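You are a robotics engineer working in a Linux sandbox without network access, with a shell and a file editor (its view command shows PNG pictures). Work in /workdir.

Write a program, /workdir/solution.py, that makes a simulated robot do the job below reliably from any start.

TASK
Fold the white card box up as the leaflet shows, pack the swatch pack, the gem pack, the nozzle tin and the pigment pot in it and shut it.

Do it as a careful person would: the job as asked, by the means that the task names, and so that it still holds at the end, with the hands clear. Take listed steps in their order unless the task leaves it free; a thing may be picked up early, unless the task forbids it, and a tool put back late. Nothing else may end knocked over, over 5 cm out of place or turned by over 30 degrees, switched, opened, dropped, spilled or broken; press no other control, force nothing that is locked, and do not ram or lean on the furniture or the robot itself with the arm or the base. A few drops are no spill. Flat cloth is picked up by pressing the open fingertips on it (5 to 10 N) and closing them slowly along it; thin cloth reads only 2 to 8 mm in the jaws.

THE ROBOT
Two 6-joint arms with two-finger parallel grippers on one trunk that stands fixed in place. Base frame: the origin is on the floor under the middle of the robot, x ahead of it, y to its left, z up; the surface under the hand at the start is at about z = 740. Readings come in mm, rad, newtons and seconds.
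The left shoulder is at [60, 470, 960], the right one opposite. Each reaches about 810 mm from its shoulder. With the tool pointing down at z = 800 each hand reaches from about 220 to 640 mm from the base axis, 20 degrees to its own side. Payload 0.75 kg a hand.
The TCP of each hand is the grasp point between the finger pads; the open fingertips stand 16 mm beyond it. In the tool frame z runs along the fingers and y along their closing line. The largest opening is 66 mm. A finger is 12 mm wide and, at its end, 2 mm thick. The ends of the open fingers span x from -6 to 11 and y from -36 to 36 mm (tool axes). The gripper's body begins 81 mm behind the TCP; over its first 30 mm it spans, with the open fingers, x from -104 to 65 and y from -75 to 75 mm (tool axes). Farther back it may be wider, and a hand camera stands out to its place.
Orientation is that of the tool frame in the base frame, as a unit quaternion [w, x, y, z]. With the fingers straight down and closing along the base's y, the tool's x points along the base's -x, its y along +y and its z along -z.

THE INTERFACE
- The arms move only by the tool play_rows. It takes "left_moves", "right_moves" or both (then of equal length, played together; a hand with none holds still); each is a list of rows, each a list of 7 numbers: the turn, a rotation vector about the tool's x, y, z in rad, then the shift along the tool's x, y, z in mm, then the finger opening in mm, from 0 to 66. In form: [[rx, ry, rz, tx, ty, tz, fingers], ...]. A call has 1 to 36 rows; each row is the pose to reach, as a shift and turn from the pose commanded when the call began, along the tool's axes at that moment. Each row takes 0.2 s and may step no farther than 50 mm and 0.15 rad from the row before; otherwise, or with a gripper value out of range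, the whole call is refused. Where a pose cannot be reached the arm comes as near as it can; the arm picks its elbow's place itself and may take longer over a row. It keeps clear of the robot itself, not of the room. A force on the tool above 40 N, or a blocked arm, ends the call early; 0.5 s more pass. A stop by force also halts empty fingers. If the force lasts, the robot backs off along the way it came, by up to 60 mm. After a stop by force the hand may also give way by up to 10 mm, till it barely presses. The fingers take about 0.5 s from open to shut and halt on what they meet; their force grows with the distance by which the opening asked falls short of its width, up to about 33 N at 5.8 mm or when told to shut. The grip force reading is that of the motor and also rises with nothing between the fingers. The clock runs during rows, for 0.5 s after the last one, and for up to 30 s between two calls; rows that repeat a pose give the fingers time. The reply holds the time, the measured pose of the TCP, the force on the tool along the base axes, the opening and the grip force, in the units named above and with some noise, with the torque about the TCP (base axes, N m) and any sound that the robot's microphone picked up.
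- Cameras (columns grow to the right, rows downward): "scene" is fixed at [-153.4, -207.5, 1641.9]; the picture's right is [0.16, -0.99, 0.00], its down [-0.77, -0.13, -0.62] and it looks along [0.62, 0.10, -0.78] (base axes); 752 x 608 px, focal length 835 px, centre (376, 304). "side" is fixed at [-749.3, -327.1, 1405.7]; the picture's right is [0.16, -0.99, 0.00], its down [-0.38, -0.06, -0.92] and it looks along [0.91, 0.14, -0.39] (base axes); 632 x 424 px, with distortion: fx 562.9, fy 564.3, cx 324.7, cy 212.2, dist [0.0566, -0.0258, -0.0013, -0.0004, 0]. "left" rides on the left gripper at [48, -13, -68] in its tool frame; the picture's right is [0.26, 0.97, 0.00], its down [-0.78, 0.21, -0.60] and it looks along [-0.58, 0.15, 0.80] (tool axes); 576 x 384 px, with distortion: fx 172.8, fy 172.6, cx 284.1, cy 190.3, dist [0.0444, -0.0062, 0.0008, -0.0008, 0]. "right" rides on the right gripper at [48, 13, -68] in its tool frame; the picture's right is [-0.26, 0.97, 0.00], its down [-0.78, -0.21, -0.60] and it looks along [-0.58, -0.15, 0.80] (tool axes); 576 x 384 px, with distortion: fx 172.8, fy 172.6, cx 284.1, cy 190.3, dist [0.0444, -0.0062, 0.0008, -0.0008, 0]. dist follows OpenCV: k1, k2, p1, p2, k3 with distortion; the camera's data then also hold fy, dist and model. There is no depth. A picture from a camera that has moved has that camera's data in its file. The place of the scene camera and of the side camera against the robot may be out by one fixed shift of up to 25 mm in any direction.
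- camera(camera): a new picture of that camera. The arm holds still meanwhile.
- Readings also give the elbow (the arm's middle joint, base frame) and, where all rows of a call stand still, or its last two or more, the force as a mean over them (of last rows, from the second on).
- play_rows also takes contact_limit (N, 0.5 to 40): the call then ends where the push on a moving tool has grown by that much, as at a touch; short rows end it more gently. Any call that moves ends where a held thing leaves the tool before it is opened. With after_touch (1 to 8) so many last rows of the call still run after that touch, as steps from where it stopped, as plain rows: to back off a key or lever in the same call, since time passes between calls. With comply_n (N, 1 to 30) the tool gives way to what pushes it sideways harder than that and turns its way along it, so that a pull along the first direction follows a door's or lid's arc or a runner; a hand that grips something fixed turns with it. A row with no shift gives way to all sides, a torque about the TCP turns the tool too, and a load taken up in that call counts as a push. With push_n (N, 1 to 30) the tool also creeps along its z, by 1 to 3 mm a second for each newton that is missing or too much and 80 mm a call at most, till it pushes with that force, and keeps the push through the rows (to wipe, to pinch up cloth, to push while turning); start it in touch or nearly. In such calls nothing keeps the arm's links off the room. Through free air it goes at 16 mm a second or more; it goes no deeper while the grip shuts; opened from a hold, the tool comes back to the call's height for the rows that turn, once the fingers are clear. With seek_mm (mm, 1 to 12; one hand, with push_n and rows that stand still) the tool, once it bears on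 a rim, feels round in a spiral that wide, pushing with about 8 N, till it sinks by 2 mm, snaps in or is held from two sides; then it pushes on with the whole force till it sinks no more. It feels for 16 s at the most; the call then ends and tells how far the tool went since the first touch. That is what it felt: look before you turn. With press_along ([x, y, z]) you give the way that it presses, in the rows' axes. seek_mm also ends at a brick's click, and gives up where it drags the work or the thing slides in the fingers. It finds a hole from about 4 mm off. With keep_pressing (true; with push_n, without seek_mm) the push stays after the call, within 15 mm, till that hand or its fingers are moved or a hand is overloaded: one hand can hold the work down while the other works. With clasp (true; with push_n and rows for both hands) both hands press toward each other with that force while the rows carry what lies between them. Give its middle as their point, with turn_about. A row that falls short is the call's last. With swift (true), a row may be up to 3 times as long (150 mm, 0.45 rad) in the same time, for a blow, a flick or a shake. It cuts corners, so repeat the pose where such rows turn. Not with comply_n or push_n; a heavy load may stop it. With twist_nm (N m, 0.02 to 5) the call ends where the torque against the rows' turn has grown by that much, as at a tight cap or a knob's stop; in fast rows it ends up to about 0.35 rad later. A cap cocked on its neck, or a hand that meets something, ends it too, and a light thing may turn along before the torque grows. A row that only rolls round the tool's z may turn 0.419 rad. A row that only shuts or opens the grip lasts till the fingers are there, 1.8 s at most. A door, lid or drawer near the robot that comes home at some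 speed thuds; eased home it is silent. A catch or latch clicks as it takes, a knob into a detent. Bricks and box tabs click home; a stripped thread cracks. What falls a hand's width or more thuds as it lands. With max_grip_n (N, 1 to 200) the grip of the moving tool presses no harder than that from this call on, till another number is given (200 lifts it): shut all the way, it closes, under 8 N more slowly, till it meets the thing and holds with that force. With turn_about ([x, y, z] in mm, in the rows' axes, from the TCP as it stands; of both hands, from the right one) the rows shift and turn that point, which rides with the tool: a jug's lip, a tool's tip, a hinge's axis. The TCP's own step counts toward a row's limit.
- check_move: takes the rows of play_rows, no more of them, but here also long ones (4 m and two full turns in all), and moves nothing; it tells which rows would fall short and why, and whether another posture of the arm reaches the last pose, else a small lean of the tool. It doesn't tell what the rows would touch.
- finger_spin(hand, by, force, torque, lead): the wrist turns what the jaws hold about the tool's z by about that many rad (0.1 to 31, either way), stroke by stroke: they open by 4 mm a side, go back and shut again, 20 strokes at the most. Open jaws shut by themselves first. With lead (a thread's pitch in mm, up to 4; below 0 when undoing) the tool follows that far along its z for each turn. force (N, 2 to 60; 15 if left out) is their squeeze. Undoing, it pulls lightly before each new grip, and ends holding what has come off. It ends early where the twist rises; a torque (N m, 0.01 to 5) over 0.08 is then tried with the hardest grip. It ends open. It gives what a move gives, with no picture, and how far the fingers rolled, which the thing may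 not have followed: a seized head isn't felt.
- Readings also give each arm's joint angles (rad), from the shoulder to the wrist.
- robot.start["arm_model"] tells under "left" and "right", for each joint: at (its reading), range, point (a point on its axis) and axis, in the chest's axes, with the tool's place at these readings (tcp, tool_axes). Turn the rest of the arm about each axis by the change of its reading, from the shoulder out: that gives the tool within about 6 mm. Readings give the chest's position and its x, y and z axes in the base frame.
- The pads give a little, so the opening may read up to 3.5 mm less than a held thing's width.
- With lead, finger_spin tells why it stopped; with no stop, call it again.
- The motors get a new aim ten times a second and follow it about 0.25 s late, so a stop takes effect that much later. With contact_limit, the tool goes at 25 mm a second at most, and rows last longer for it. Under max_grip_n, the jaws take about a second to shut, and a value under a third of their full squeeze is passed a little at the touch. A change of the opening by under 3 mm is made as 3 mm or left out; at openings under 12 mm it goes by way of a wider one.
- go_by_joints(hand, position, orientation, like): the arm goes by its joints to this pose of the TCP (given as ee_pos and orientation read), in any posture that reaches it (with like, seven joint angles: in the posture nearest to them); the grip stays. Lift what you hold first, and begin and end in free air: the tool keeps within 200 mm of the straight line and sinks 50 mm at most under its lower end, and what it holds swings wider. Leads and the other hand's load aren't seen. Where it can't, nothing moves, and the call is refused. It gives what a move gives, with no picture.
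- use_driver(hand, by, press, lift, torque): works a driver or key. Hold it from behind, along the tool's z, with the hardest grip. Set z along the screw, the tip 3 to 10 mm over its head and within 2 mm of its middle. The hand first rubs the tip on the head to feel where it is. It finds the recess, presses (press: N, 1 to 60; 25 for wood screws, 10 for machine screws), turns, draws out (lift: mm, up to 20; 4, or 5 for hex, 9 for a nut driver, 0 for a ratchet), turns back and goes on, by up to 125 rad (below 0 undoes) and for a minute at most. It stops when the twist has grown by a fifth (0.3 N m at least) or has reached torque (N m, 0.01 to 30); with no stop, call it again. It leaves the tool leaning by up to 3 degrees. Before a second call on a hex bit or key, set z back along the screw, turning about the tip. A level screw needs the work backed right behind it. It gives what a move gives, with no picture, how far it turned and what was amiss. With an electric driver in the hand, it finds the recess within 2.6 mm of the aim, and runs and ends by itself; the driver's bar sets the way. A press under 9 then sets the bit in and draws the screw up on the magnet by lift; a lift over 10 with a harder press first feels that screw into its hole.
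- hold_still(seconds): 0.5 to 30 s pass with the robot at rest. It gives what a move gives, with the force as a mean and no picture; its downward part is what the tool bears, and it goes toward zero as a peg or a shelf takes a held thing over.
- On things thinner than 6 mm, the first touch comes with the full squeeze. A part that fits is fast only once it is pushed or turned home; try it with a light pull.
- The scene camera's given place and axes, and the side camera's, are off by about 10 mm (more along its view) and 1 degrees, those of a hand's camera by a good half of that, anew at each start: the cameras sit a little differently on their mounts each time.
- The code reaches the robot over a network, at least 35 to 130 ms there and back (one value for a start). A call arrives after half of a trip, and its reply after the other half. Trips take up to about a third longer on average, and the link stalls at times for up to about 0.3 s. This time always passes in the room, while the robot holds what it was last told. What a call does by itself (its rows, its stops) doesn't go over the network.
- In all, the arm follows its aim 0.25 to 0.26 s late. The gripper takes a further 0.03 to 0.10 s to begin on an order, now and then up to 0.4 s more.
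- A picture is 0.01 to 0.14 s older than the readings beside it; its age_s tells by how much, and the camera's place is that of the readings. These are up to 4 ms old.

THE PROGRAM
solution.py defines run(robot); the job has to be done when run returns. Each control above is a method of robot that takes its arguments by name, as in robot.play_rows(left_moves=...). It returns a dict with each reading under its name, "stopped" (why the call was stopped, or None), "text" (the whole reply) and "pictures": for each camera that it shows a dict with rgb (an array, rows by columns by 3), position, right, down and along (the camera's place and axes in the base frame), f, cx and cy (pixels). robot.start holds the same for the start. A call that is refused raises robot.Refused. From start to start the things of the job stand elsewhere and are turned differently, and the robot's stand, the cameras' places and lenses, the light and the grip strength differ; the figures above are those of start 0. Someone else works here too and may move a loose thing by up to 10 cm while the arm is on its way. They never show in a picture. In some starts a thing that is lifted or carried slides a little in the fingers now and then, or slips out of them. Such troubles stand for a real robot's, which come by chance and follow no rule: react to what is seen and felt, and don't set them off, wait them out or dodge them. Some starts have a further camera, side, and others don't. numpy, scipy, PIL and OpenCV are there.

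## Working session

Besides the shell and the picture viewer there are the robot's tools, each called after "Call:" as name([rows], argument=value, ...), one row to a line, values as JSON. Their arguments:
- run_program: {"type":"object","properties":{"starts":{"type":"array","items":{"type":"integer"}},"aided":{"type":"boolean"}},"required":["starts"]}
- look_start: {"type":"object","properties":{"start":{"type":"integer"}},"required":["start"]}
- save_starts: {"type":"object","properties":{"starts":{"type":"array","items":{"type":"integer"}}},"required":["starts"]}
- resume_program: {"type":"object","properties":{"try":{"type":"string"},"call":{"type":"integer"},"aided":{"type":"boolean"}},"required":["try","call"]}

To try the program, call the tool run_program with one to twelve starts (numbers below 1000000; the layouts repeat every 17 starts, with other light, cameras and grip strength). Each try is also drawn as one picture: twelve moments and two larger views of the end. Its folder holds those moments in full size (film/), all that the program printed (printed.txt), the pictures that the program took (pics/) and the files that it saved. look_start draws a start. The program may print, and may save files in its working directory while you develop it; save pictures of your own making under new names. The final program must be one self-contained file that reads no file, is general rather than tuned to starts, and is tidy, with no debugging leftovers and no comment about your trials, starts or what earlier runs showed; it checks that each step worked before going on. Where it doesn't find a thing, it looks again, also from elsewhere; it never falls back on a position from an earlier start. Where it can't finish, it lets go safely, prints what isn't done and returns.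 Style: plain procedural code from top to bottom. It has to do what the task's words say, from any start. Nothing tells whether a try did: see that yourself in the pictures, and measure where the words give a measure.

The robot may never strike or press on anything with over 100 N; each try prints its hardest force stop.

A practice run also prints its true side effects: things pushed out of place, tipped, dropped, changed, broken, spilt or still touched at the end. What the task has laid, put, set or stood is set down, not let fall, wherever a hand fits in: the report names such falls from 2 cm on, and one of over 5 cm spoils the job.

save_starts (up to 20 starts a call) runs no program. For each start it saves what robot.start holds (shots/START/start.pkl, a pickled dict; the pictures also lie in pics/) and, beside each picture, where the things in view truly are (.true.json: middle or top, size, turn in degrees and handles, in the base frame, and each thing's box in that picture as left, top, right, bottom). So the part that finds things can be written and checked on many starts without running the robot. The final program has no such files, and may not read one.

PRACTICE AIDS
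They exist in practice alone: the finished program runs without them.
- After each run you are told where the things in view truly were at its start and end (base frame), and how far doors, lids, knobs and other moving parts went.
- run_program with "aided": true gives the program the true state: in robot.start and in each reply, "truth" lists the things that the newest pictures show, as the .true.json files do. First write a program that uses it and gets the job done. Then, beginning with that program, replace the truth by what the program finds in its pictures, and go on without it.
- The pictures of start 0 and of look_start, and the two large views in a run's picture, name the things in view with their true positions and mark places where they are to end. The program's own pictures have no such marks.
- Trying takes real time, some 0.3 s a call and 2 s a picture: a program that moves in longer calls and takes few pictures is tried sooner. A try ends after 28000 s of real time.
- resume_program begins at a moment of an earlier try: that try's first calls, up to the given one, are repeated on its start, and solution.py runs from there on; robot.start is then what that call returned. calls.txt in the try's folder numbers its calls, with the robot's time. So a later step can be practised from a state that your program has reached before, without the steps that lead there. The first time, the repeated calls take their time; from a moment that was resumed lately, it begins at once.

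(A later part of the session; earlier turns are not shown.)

View /workdir/viz/a.png

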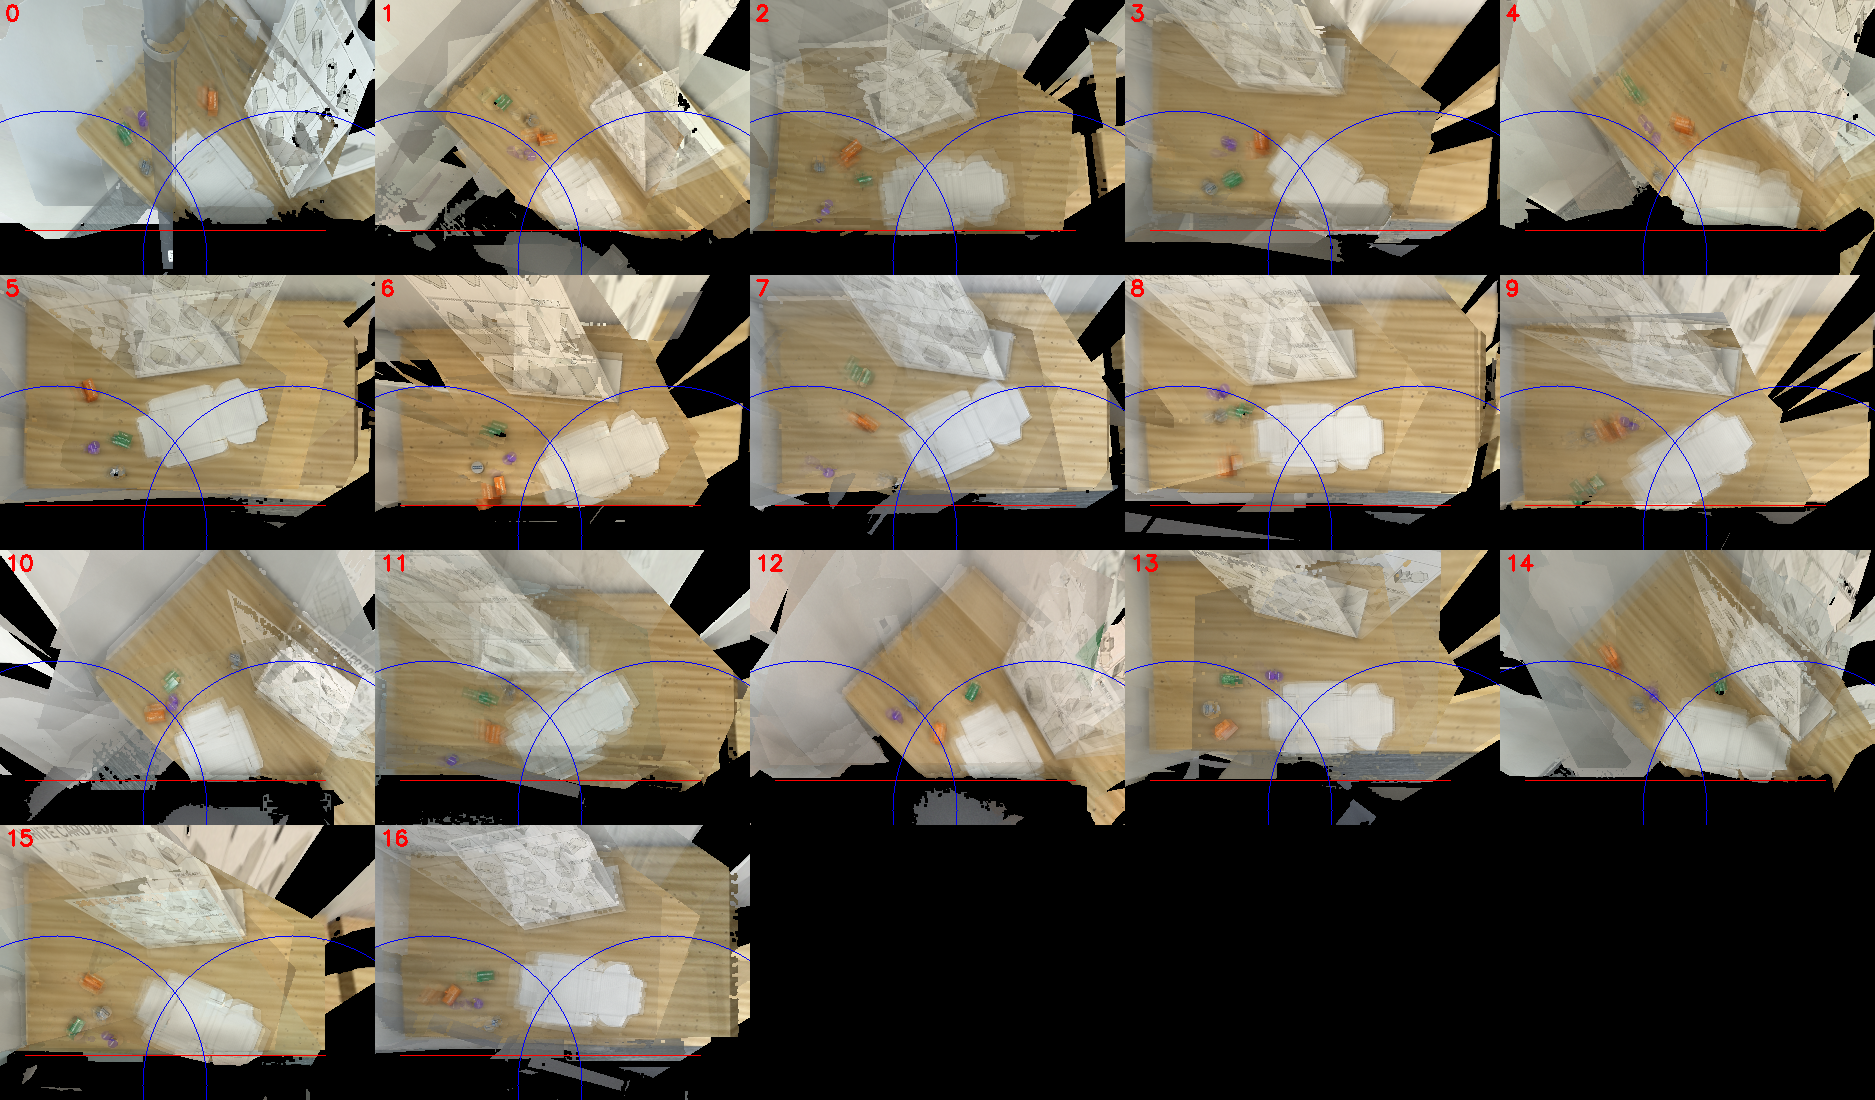

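```bash
cd /workdir && cat mk.sh && wc -l src/*.py && cat src/kin.py
```

```text
#!/bin/bash
cd /workdir; cat src/kin.py src/ctl.py src/vis.py $(ls src/box.py src/plan.py src/task.py 2>/dev/null) src/dev.py src/expc.py $1 > solution.py; python3 -m py_compile solution.py
  146 src/ctl.py
   39 src/dev.py
   38 src/exp1.py
   44 src/exp2.py
   30 src/exp3.py
   19 src/exp4.py
   17 src/exp5.py
   19 src/expc.py
  143 src/kin.py
  186 src/vis.py
  681 total
import cv2
import numpy as np
from types import SimpleNamespace
from scipy.ndimage import map_coordinates
from scipy.spatial.transform import Rotation as Rot

# ---------------------------------------------------------------- geometry and arm model

SIDE = {'left': -1.0, 'right': 1.0}
OTHER = {'left': 'right', 'right': 'left'}
Q_LO = np.array([-3.054, -1.815, 0.035, -3.054, -1.832, -3.054])
Q_HI = np.array([3.054, 1.221, 3.106, 3.054, 2.199, 3.054])
UPPER, BEND, FORE, HAND = 305.75, 0.1974, 299.85, 199.7
TIP = np.array([3.6, 0.0, 16.0])
UP = np.array([0.0, 0.0, 1.0])


def rx(a):
    c, s = np.cos(a), np.sin(a)
    return np.array([[1, 0, 0], [0, c, -s], [0, s, c]])


def ry(a):
    c, s = np.cos(a), np.sin(a)
    return np.array([[c, 0, s], [0, 1, 0], [-s, 0, c]])


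def rz(a):
    c, s = np.cos(a), np.sin(a)
    return np.array([[c, -s, 0], [s, c, 0], [0, 0, 1]])


def unit(v):
    v = np.asarray(v, float)
    return v / (np.linalg.norm(v, axis=-1, keepdims=True) + 1e-12)


def pose(R, p):
    T = np.eye(4)
    T[:3, :3], T[:3, 3] = R, p
    return T


def shift(p):
    return pose(np.eye(3), p)


def inv(T):
    return pose(T[:3, :3].T, -T[:3, :3].T @ T[:3, 3])


def turn(v):
    return cv2.Rodrigues(np.array(v, float))[0]


def turn_of(R):
    return Rot.from_matrix(R).as_rotvec()


def dpose(x):
    return pose(turn(x[:3]), x[3:])


def dlog(T):
    return np.r_[turn_of(T[:3, :3]), T[:3, 3]]


def apply(T, p):
    return np.asarray(p, float) @ T[:3, :3].T + T[:3, 3]


def shoulder(h):
    return np.array([60.0, -470.0 * SIDE[h], 960.0])


def links(h, q):
    """Frames of the turret, the forearm and the tool, and the places of elbow and wrist."""
    s = SIDE[h]
    A = rz(s * q[0])
    F = A @ ry(q[1] + q[2])
    R = F @ rz(s * q[3]) @ ry(q[4]) @ rz(s * q[5])
    elbow = shoulder(h) + UPPER * (A @ ry(q[1] + BEND))[:, 2]
    return A, F, R, elbow, elbow + FORE * F[:, 2]


def fk(h, q):
    _, _, R, _, wrist = links(h, q)
    return pose(R, wrist + HAND * R[:, 2])


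def ik(h, T, near=None):
    """Joint angles for a tool pose (wrist bent downward unless near says otherwise), or None."""
    s = SIDE[h]
    w = T[:3, 3] - HAND * T[:3, 2] - shoulder(h)
    c = (w @ w - UPPER ** 2 - FORE ** 2) / (2 * UPPER * FORE)
    if abs(c) > 1:
        return None
    e = np.arccos(c)
    a = np.arctan2(np.hypot(w[0], w[1]), w[2]) - np.arctan2(FORE * np.sin(e), UPPER + FORE * c)
    q = np.array([s * np.arctan2(w[1], w[0]), a - BEND, e + BEND])
    M = (rz(s * q[0]) @ ry(q[1] + q[2])).T @ T[:3, :3]
    both = [np.r_[q, s * np.arctan2(k * M[1, 2], k * M[0, 2]), k * np.arccos(np.clip(M[2, 2], -1, 1)),
                  s * np.arctan2(k * M[2, 1], -k * M[2, 0])] for k in (1, -1)]
    return both[0] if near is None else min(both, key=lambda t: np.abs(t - near).sum())


def jac(h, q):
    """Shift (rows 0-2) and turn (rows 3-5) of the tool for each joint."""
    s = SIDE[h]
    A, F, R, elbow, wrist = links(h, q)
    axes = np.array([s * UP, A[:, 1], A[:, 1], s * F[:, 2], (F @ rz(s * q[3]))[:, 1], s * R[:, 2]])
    at = np.array([shoulder(h), shoulder(h), elbow, wrist, wrist, wrist])
    return np.r_[np.cross(axes, wrist + HAND * R[:, 2] - at).T, axes.T]


def gravity(h, q):
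    """Torque of the arm's own weight about each joint, in N m."""
    _, F, R, elbow, wrist = links(h, q)
    axes = jac(h, q)[3:].T
    loads = [(0.8, 0.3 * shoulder(h) + 0.7 * elbow), (0.75, 0.4 * elbow + 0.6 * wrist), (0.8, wrist + R @ [-8, 0, 85])]
    joints = zip(axes, [shoulder(h), shoulder(h), elbow, wrist, wrist, wrist], [0, 0, 1, 2, 2, 2])
    return np.array([sum(9.81e-3 * m * ((c - o)[0] * a[1] - (c - o)[1] * a[0]) for m, c in loads[k:]) for a, o, k in joints])


def read_pose(r, h):
    w, x, y, z = r[h + '_orientation']
    return pose(Rot.from_quat([x, y, z, w]).as_matrix(), r[h + '_ee_pos'])


def read_q(r, h):
    """Joint angles of a reading, sharpened by the finer reading of the tool's place."""
    q = np.delete(np.array(r[h + '_joint angles'], float), 2)
    J = jac(h, q)[:3]
    return q + J.T @ np.linalg.solve(J @ J.T + 1e4 * np.eye(3), np.array(r[h + '_ee_pos']) - fk(h, q)[:3, 3])


def hand_pose(point, along, xhint, local=TIP):
    """The tool pose that points along a direction and has its own point `local` at `point`."""
    z = unit(along)
    x = unit(np.asarray(xhint, float) - z * (z @ xhint))
    R = np.array([x, np.cross(z, x), z]).T
    return pose(R, np.asarray(point, float) - R @ local)
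```

```bash
cd /workdir && cat src/ctl.py
```

```text
# ---------------------------------------------------------------- moving the arms

SAG = np.array([0, 3.5, 1.4, 17.0, 25.0, 0]) * 1e-3
BAND = np.array([3.5, 2.0, 4.0, 3.0, 3.5, 3.5]) * 1e-3
BAND_LOAD = np.array([0, 2.4, 1.3, 0, 0, 0]) * 1e-3
GIVE = np.array([4.0, 4.5, 2.5, 15.0, 10.0, 0]) * 1e-6
S = SimpleNamespace()


class Trouble(Exception):
    """A step that did not work."""


def begin(robot):
    S.robot, S.reading = robot, robot.start
    S.arm = {h: SimpleNamespace(q=read_q(robot.start, h), cmd=read_pose(robot.start, h), aim=read_q(robot.start, h),
                                way=np.zeros(6), bias=np.zeros(6), off=np.zeros(6), push=np.zeros(3), grip=66.0, mount=MOUNT[h]) for h in SIDE}


def note(r):
    S.reading = r
    for h, a in S.arm.items():
        a.q = read_q(r, h)
    return r


def where(h):
    """The true pose of a tool."""
    return fk(h, S.arm[h].q + S.arm[h].off)


def aimed(h):
    """The true pose that a tool was last sent to."""
    return fk(h, S.arm[h].aim + S.arm[h].off)


def joints_for(h, T, near=None):
    a = S.arm[h]
    q = ik(h, T, (a.aim if near is None else near) + a.off)
    if q is None or (q - a.off < Q_LO).any() or (q - a.off > Q_HI).any():
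        raise Trouble('the %s hand cannot reach %s' % (h, np.round(T[:3, 3])))
    return q - a.off


def order(h, q, way):
    """The joint command that brings the soft, sticky arm to q when it comes from the given way."""
    g = gravity(h, q)
    return q - SAG * g + (BAND + BAND_LOAD * np.abs(g)) * way - S.arm[h].bias + GIVE * (jac(h, q)[:3].T @ S.arm[h].push)


def anchor(h, q):
    """Go to q by joints, which makes the commanded pose known exactly."""
    a = S.arm[h]
    T = fk(h, order(h, q, np.zeros(6)))
    x, y, z, w = Rot.from_matrix(T[:3, :3]).as_quat()
    note(S.robot.go_by_joints(hand=h, position=T[:3, 3].tolist(), orientation=[w, x, y, z], like=np.insert(q, 2, 0).tolist()))
    a.cmd, a.aim, a.way = T, q, np.zeros(6)


def play(paths, grips=None):
    """Play joint paths {hand: [q, ...]} together, with openings {hand: mm or [mm, ...]}."""
    plans = {}
    for h, path in paths.items():
        a = S.arm[h]
        grip = (grips or {}).get(h, a.grip)
        grip = list(grip) if np.ndim(grip) else [grip] * len(path)
        qs, plan = [a.aim] + list(path), []
        for i in range(1, len(qs)):
            ahead = qs[min(i + 1, len(qs) - 1)]
            a.way = np.clip(a.way + (qs[i] + ahead - 2 * qs[i - 1]) / 0.002, -1, 1)
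            plan.append((fk(h, np.clip(order(h, qs[i], a.way), Q_LO, Q_HI)), float(grip[i - 1])))
        plans[h], a.aim, a.grip = plan, qs[-1], grip[-1]
    count = max(len(p) for p in plans.values())
    steps, last = [], {h: S.arm[h].cmd for h in plans}
    for i in range(count):
        now = {h: p[min(i, len(p) - 1)] for h, p in plans.items()}
        gaps = {h: dlog(inv(last[h]) @ now[h][0]) for h in plans}
        n = int(max(max(np.linalg.norm(d[:3]) / 0.14, np.linalg.norm(d[3:]) / 47) for d in gaps.values())) + 1
        steps += [{h: (last[h] @ dpose(gaps[h] * (k + 1) / n), now[h][1]) for h in plans} for k in range(n)]
        last = {h: now[h][0] for h in plans}
    for i in range(0, len(steps), 36):
        part = steps[i:i + 36]
        rows = {h + '_moves': [dlog(inv(S.arm[h].cmd) @ s[h][0]).tolist() + [s[h][1]] for s in part] for h in plans}
        r = note(S.robot.play_rows(**rows))
        for h in plans:
            S.arm[h].cmd = part[-1][h][0]
        if r['stopped']:
            raise Trouble(r['stopped'])


def trace(h, poses, step=20.0, local=TIP):
    """A joint path on which the tool's point `local` goes straight from pose to pose."""
    path, q, A = [], S.arm[h].aim, aimed(h)
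    for T in poses:
        a, b, w = apply(A, local), apply(T, local), turn_of(A[:3, :3].T @ T[:3, :3])
        n = int(max(np.linalg.norm(b - a) / step, np.linalg.norm(w) / min(0.12, step / 60))) + 1
        for f in np.arange(1, n + 1) / n:
            R = A[:3, :3] @ turn(w * f)
            q = joints_for(h, pose(R, a + (b - a) * f - R @ local), q)
            path.append(q)
        A = T
    return path


def move(h, poses, step=20.0, grip=None, local=TIP):
    poses = [poses] if np.ndim(poses) == 2 else poses
    play({h: trace(h, poses, step, local)}, None if grip is None else {h: grip})


def set_grip(h, width):
    play({h: [S.arm[h].aim]}, {h: width})


def lean(h, force):
    """Make a hand that is in touch push with about this force (base frame, N), without sliding."""
    S.arm[h].push = np.asarray(force, float)
    play({h: [S.arm[h].aim]})


def settle(hands, tol=1.0, tries=4):
    """In free air: learn what is left of the sag, till the fingertips are where they were sent."""
    hands = [hands] if isinstance(hands, str) else hands
    for _ in range(tries):
        off = [h for h in hands if np.linalg.norm(apply(where(h), TIP) - apply(aimed(h), TIP)) > tol]
        if not off:
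            return
        for h in off:
            a = S.arm[h]
            miss, g = a.q - a.aim, gravity(h, a.aim)
            band = BAND + BAND_LOAD * np.abs(g)
            wrong = np.abs(miss) > 0.0007
            a.bias = a.bias + np.where(wrong & (np.abs(a.way) == 1), miss, 0)
            a.way = np.where(wrong, -np.sign(miss), a.way)
        play({h: [S.arm[h].aim] for h in off})


def swing(goals, grips=None):
    """Move by joints to {hand: q}."""
    n = 1
    for h, q in goals.items():
        a = S.arm[h]
        v = jac(h, (a.aim + q) / 2) @ (q - a.aim)
        n = max(n, int(np.linalg.norm(v[:3]) / 38) + 1, int(np.linalg.norm(v[3:]) / 0.125) + 1, int(np.abs(q - a.aim).max() / 0.15) + 1)
    play({h: [S.arm[h].aim + (q - S.arm[h].aim) * (i + 1) / n for i in range(n)] for h, q in goals.items()}, grips)
```

```bash
cd /workdir && cat src/vis.py src/dev.py src/expc.py src/exp4.py
```

```text
# ---------------------------------------------------------------- pictures

MOUNT = {'left': dpose([-0.5445, -0.4184, 1.2635, 47.6, -12.7, -67.75]), 'right': dpose([-0.4484, -0.5823, 1.7581, 47.6, 12.7, -67.75])}
MOUNT_SD = np.array([0.008, 0.008, 0.008, 4.0, 4.0, 8.0])
FINGER_EDGES = np.array([[15.94, 15.58, -19.42], [8.54, 0.27, 16.44], [-1.37, -0.1, 15.52], [-18.88, 4.57, -34.95]])
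OUTLINE = [[(186.2, 0), (186.2, 29.5), (189.2, 31), (189.2, 61), (186.3, 63), (185.9, 80.7), (131, 83.6)],
           [(131.9, 89), (131.9, 127.5), (112, 137.4), (73.2, 137.3), (73.2, 139.3), (-73.2, 139.3), (-73.2, 137.3), (-112, 137.5),
            (-131.9, 127.5), (-131.9, 89)],
           [(-134.9, 83), (-136.8, 91.3), (-144.5, 102.4), (-160.3, 114.5), (-184, 127), (-247.2, 127.1), (-264.6, 83.2), (-271, 82.5),
            (-272, 77.2), (-316.2, 65.6), (-316.2, 0)]]
OUTLINE = [1.005 * np.array(part) for part in OUTLINE]
CARD = 3.0


def project(pic, C, X):
    c = (np.asarray(X, float) - C[:3, 3]) @ C[:3, :3]
    z = np.maximum(c[..., 2], 1e-3)
    x, y = c[..., 0] / z, c[..., 1] / z
    if pic.get('dist') is not None:
        k1, k2, p1, p2, k3 = pic['dist']
        r2 = np.minimum(x * x + y * y, 6)
        g = 1 + r2 * (k1 + r2 * (k2 + r2 * k3))
        x, y = x * g + 2 * p1 * x * y + p2 * (r2 + 2 * x * x), y * g + p1 * (r2 + 2 * y * y) + 2 * p2 * x * y
    return np.stack([pic['f'] * x + pic['cx'], pic.get('fy', pic['f']) * y + pic['cy']], -1)


def given_pose(pic):
    u, _, v = np.linalg.svd(np.array([pic['right'], pic['down'], pic['along']]).T)
    return pose(u @ v, pic['position'])


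def take(cam):
    """A picture with its blue, warmth and brightness planes and the arms' state."""
    pic = dict(S.robot.camera(camera=cam)['pictures'][cam])
    return prepare(pic, cam)


def prepare(pic, cam):
    a = cv2.GaussianBlur(pic['rgb'].astype(np.float32), (0, 0), 0.6)
    pic.update(cam=cam, blue=a[..., 2], warm=(a[..., 0] - a[..., 2]) / (a.sum(2) + 15), light=a.max(2),
               q={h: S.arm[h].q for h in SIDE}, width={h: S.reading[h + '_grip_width'] for h in SIDE})
    return pic


def camera_pose(pic):
    h = pic['cam']
    return fk(h, pic['q'][h] + S.arm[h].off) @ S.arm[h].mount


def profiles(plane, x, n, reach):
    s = np.arange(-reach - 4, reach + 4.01, 0.5)
    X = x[:, None] + s[None, :, None] * n[:, None]
    return map_coordinates(plane, [X[..., 1] - 0.5, X[..., 0] - 0.5], order=1, cval=np.nan)


def best_step(step, allowed, reach):
    """For each profile, the offset of the strongest allowed step (to a fraction of a pixel) and its size."""
    step = np.nan_to_num(step)
    s = np.arange(-reach, reach + 0.01, 0.5)
    score = np.where(allowed, step, 0) * np.exp(-0.5 * (s / reach) ** 2)
    k, i = np.clip(score.argmax(1), 1, len(s) - 2), np.arange(len(step))
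    a, b, c = step[i, k - 1], step[i, k], step[i, k + 1]
    return s[k] + 0.5 * np.clip(0.5 * (a - c) / (a - 2 * b + c - 1e-6), -1, 1), score[i, k]


def solve(miss, x, x0, sd, scale, rounds=3):
    """Robust least squares of the misses with a prior; gives x, its information and the misses."""
    W = np.diag(np.asarray(sd, float) ** -2.0) if np.ndim(sd) == 1 else sd
    for _ in range(rounds):
        r = miss(x)
        J = np.stack([(miss(x + d) - r) / 1e-4 for d in 1e-4 * np.eye(len(x))], 1)
        w = 1 / (1 + (r / scale) ** 2) / (2 * scale) ** 2
        H = J.T @ (J * w[:, None]) + W
        x = x - np.linalg.solve(H, J.T @ (w * r) + W @ (x - x0))
    return x, H, miss(x)


def finger_points(width):
    P, T = [], []
    parts = [np.linspace(0, 0.95, 14), np.linspace(0.3, 0.7, 3), np.linspace(0.05, 1, 16)][:1 if width < 25 else 3]
    for s in (1, -1):
        for a, b, fractions in zip(FINGER_EDGES, FINGER_EDGES[1:], parts):
            P += [(a + (b - a) * f + [0, width / 2, 0]) * [1, s, 1] for f in fractions]
            T += [unit(b - a) * [s, 1, s]] * len(fractions)
    return np.array(P), np.array(T)


def fit_mount(h, pics):
    """Where a hand's camera truly sits, from the outline of the hand's own fingers."""
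    x = np.zeros(6)
    for reach in (35, 25, 15, 8, 4, 2):
        found = []
        for pic in pics:
            P, T = finger_points(pic['width'][h])
            at = project(pic, MOUNT[h] @ dpose(x), P)
            n = unit(project(pic, MOUNT[h] @ dpose(x), P + 0.3 * T) - at)[:, ::-1] * [-1, 1]
            v = profiles(pic['light'], at, n, reach)
            off, size = best_step(v[:, 10:-6] - v[:, 6:-10], (v[:, :-16] < 85) & (v[:, 16:] > 1.8 * v[:, :-16] + 15), reach)
            ok = size > 8
            found.append((pic, P[ok], (at + off[:, None] * n)[ok], n[ok]))
        x, H, r = solve(lambda y: np.concatenate([((project(p, MOUNT[h] @ dpose(y), P) - e) * n).sum(1) for p, P, e, n in found]),
                        x, np.zeros(6), MOUNT_SD, max(reach / 5, 0.4))
    if (np.abs(r) < 0.6).sum() < 20 * len(pics):
        raise Trouble('the %s camera does not show its fingers' % h)
    return x, H


def outline_points(step=4.0):
    P, T = [], []
    for part in OUTLINE:
        for a, b in zip(part, part[1:]):
            length = np.linalg.norm(b - a)
            for s in np.arange(2.5, length - 2, step) if length > 8 else []:
                p, t = a + (b - a) * s / length, (b - a) / length
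                P += [[p[0], p[1], CARD], [p[0], -p[1], CARD]]
                T += [[t[0], t[1], 0], [-t[0], t[1], 0]]
    return np.array(P), np.array(T)


def card_edges(pic, at, n, reach):
    """Steps from white card to bare wood along the normals n."""
    b, c, v = [profiles(pic[k], at, n, reach) for k in ('blue', 'warm', 'light')]
    step = b[:, 6:-10] - b[:, 10:-6]
    allowed = (c[:, :-16] < c[:, 16:] - 0.05) & (c[:, :-16] < 0.13) & (v[:, 16:] > 0.45 * v[:, :-16]) & (v[:, :-16] > 60)
    off, size = best_step(step, allowed & (step > 0.12 * (b[:, 6:-10] + 20)), reach)
    return at + off[:, None] * n, size > 0


def fit_flat(pic, C0, reaches=(30, 20, 12, 8, 5, 3, 2)):
    """The camera's pose in the frame of the flat blank, its information and the count of edge points that agree."""
    P, T = outline_points()
    x = np.zeros(6)
    for reach in reaches:
        C = C0 @ dpose(x)
        at = project(pic, C, P)
        n = unit(project(pic, C, P + 0.5 * T) - at)[:, ::-1] * [-1, 1]
        e, ok = card_edges(pic, at, n, reach)
        ok &= (P - C[:3, 3]) @ C[:3, 2] > 15
        x, H, r = solve(lambda y: ((project(pic, C0 @ dpose(y), P[ok]) - e[ok]) * n[ok]).sum(1),
                        x, np.zeros(6), [0.08] * 3 + [25] * 3, max(reach / 6, 0.4))
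    return C0 @ dpose(x), H, int((np.abs(r) < 0.8).sum())


def see_flat(pic, B):
    """fit_flat from several first guesses."""
    C0 = inv(B) @ camera_pose(pic)
    best = None
    for w in ([0, 0], [0.07, 0], [-0.07, 0], [0, 0.07], [0, -0.07]):
        fit = fit_flat(pic, C0 @ dpose(w + [0, 0, 0, 0]))
        if best is not None and fit[2] > 70 and np.linalg.norm(fit[0][:3, 3] - best[0][:3, 3]) < 1.5:
            return best
        if best is None or fit[2] > best[2]:
            best = fit
    return best


def box_pose(x):
    return pose(rz(x[2]), [x[0], x[1], x[3]])


def calibrate():
    """Joint offsets, camera mounts and the blank's poses that explain all views of the flat blank."""
    count = len(S.places)
    x0 = np.concatenate([np.r_[np.zeros(6), S.mounts[h][0]] for h in SIDE] + [[740.0]] + [p[:3] for p in S.places])
    x = np.concatenate([np.r_[S.arm[h].off, dlog(inv(MOUNT[h]) @ S.arm[h].mount)] for h in SIDE] + [[S.places[0][3]]] + [p[:3] for p in S.places])
    W = np.diag(np.concatenate([[0.015, 0.006, 0.006, 0.05, 0.05, 0.06] + [1.0] * 6] * 2 + [[1.0]] + [[200.0, 200.0, 1.0]] * count) ** -2.0)
    for k, h in enumerate(SIDE):
        W[12 * k + 6:12 * k + 12, 12 * k + 6:12 * k + 12] = np.linalg.inv(np.linalg.inv(S.mounts[h][1]) + np.diag([0.002] * 3 + [0.3] * 3) ** 2)
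    whiten = [np.linalg.inv(np.linalg.cholesky(0.3 * np.linalg.inv(v.H) + np.diag([0.002] * 3 + [0.5] * 3) ** 2)) for v in S.views]

    def miss(y):
        out = []
        for v, L in zip(S.views, whiten):
            k, j = 12 * list(SIDE).index(v.hand), 25 + 3 * v.place
            C = inv(box_pose(np.r_[y[j:j + 3], y[24]])) @ fk(v.hand, v.q + y[k:k + 6]) @ MOUNT[v.hand] @ dpose(y[k + 6:k + 12])
            out.append(L @ dlog(inv(v.C) @ C))
        return np.concatenate(out) / 4
    for scale in (4.0, 1.0, 0.5):
        x, _, r = solve(miss, x, x0, W * (0.125 / scale) ** 2, scale, 2)
    for k, h in enumerate(SIDE):
        S.arm[h].off, S.arm[h].mount = x[12 * k:12 * k + 6], MOUNT[h] @ dpose(x[12 * k + 6:12 * k + 12])
    S.places = [np.r_[x[25 + 3 * j:28 + 3 * j], x[24]] for j in range(count)]
    S.B = box_pose(S.places[-1])
    return np.sqrt((4 * r.reshape(-1, 6)) ** 2).mean(1)


import pickle, os, time
np.set_printoptions(precision=1, suppress=True, linewidth=200)
LOG=[]
class Spy:
    def __init__(s,robot,n=0): s.r=robot; s.start=robot.start; s.Refused=robot.Refused; s.n=n; s.truth={}; s.see(robot.start)
    def see(s,r):
        for t in r.get('truth') or []: s.truth[t['name'].replace('white card box ','')]=t
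    def __getattr__(s,k):
        def f(**kw):
            s.n+=1
            r=getattr(s.r,k)(**kw)
            if k=='camera':
                s.see(r)
            LOG.append(dict(n=s.n,call=k,kw=kw if k=='camera' else None,r={a:b for a,b in r.items() if a not in('pictures','text')},arm={h:dict(vars(a)) for h,a in S.arm.items()},B=getattr(S,'B',None),ang=dict(getattr(S,'ang',{}))))
            return r
        return f
def mark(name):
    pickle.dump((S.robot.n,{k:v for k,v in vars(S).items() if k!='robot'}),open('state_%s.pkl'%name,'wb'))
    print('== mark',name,'call',S.robot.n,'t',S.reading['clock'])
def restore(robot,path):
    n,d=pickle.load(open(path,'rb')); vars(S).update(d); S.robot=Spy(robot,n)
SHORT={'right side':'S+','left side':'S-','right front ear':'F+','left front ear':'F-','right back ear':'B+','left back ear':'B-','front wall':'fw','wall top':'top','inner wall':'in','back wall':'bw','lid':'lid','right lid wing':'W+','left lid wing':'W-','lid flap':'flap'}
def peek(tag='',cams=('scene',)):
    S.robot.truth={}
    for c in cams: S.robot.camera(camera=c)
    t=S.robot.truth; b=t.get('white card box')
    print('[%d] %s:'%(S.robot.n,tag),b and (b['centre'],b['yaw'],b['tilt']),' '.join('%s=%d'%(s,t[k]['now']) for k,s in SHORT.items() if k in t))
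def tell(h,tag=''):
    Bi=inv(S.B); a=apply(Bi@where(h),TIP); print('   ',tag,h[0],'tip',a,'miss',a-apply(Bi@aimed(h),TIP),'F',Bi[:3,:3]@S.reading[h+'_wrist_force'],'w',S.reading[h+'_grip_width'])
def true_box():
    b=S.robot.truth['white card box']; return np.array([*b['centre'][:2],np.radians(b['yaw']-90),740.])
def harness(robot,body,state=None):
    if state: restore(robot,state)
    else: begin(Spy(robot))
    try: body()
    except Exception:
        import traceback; print(traceback.format_exc()[-900:])
    pickle.dump(LOG,open('log.pkl','wb'))
def calib():
    S.places=[true_box()]; S.B=box_pose(S.places[0]); S.views=[]; S.mounts={}
    for h in SIDE:
        S.mounts[h]=fit_mount(h,[prepare(dict(S.robot.start['pictures'][h]),h)]); S.arm[h].mount=MOUNT[h]@dpose(S.mounts[h][0])
    park=np.array([0.1,0.0,1.6,0,1.4,0.1])
    for h in SIDE: anchor(h,park)
    for h in SIDE:
        s=SIDE[h]; pics=[]
        for k,(u,v,z,fwd,lat,roll) in enumerate([(60,60,170,.2,0,0),(60,40,110,.7,.5,1.2),(20,60,110,.1,.5,-1.2),(20,20,110,.7,-.5,-1.0),(40,60,110,0,-.5,1.4),(0,0,130,.5,0,0)]):
            p=apply(S.B,[-s*u,v,z]); d=unit((p-shoulder(h))*[1,1,0])
            q=joints_for(h,hand_pose(p,-UP+d*fwd+s*np.cross(UP,d)*lat,rz(s*roll)@-d))
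            swing({h:q},{h:[66,66,30,66,30,66][k]}); e=(S.arm[h].q-S.arm[h].aim)*1000
            pic=take(h); pics.append(pic); C,H,n=see_flat(pic,S.B)
            if n>60: S.views.append(SimpleNamespace(hand=h,q=pic['q'][h],C=C,H=H,place=0))
        S.mounts[h]=fit_mount(h,pics)
        swing({h:park})
    print(calibrate()); print(S.places[0]*[1,1,57.3,1],true_box()*[1,1,57.3,1])
    mark('cal')
def bp(p,along,xh,local=TIP): return S.B@hand_pose(p,along,np.array(xh,float),np.array(local,float))
def body():
    calib()
    h='left'; A=[-.7,-.35,-1]; X=[0,1,0]
    swing({h:joints_for(h,bp([45,-25,80],A,X))},{h:0})
    move(h,bp([45,-25,13],A,X),10); settle(h)
    move(h,bp([45,-25,2],A,X),3); lean(h,[0,0,-10]); tell(h)
    mark('held')
    h='right'; t=np.radians(30); A=[.3,-np.sin(t),-np.cos(t)]; X=[-1,0,0]
    swing({h:joints_for(h,bp([-30,150,70],A,X))},{h:0})
    move(h,bp([-30,150,10],A,X),10); settle(h); tell(h)
    move(h,bp([-30,150,-1],A,X),3); tell(h)
    for v in (144,140,137,134):
        move(h,bp([-30,v,-1],A,X),2); tell(h,v)
    peek('pushed',('right','scene'))
    for a in (10,20,35,50,70,90):
        r=47; move(h,bp([-30,86.5+r*np.cos(np.radians(a)),r*np.sin(np.radians(a))],A,X),3); tell(h,a); peek(a,('right',))
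    peek('up',('scene','side'))
    mark('up')
def run(robot): harness(robot,body)
```

View /workdir/start0/pics/000_scene.png

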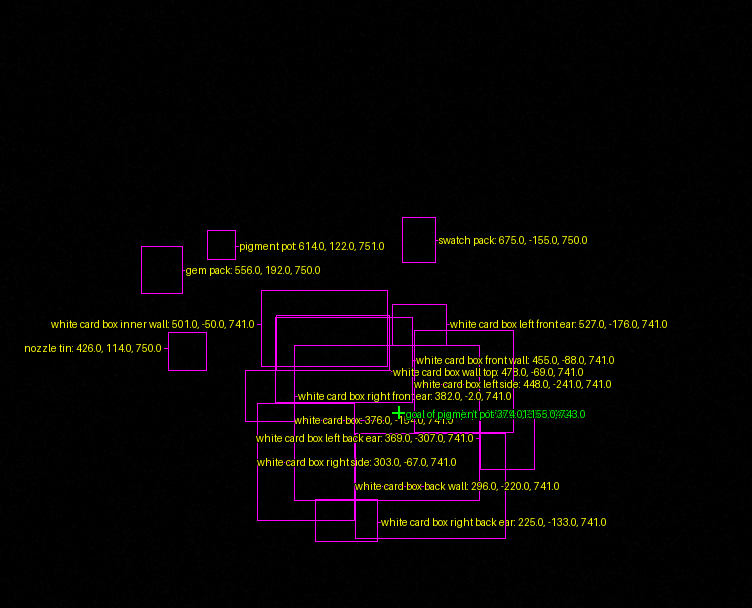

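Call:
look_start(start=8)

```text
clock: 0.0
left_ee_pos: [406.8, 344.1, 987.7]
left_orientation: [-0.004, 0.0, 1.0, 0.001]
left_wrist_force: [-0.3, 0.3, -0.6]
left_wrist_torque: [-0.01, 0.02, 0.01]
left_grip_width: 66.0
left_finger_force: 0.0
left_joint angles: [0.347, 0.063, 0.0, 1.737, 0.002, 1.349, 0.346]
left_elbow: [134.0, 443.1, 1256.0]
right_ee_pos: [353.4, -22.7, 989.7]
right_orientation: [-0.003, -0.002, 1.0, -0.006]
right_wrist_force: [0.7, 0.5, 0.5]
right_wrist_torque: [0.01, -0.02, 0.0]
right_grip_width: 66.0
right_finger_force: 0.1
right_joint angles: [0.991, 0.709, 0.0, 0.726, 0.0, 1.721, 0.988]
right_elbow: [191.9, -269.0, 1148.9]
chest position: [-0.0, 0.1, 960.1]
chest axes: [[1.0, 0.0, 0.0], [0.0, 1.0, 0.0], [0.0, 0.0, 1.0]]
pictures: runs/010_start8/pics/000_scene.png, runs/010_start8/pics/000_right.png, runs/010_start8/pics/000_left.png, runs/010_start8/pics/000_side.png
```

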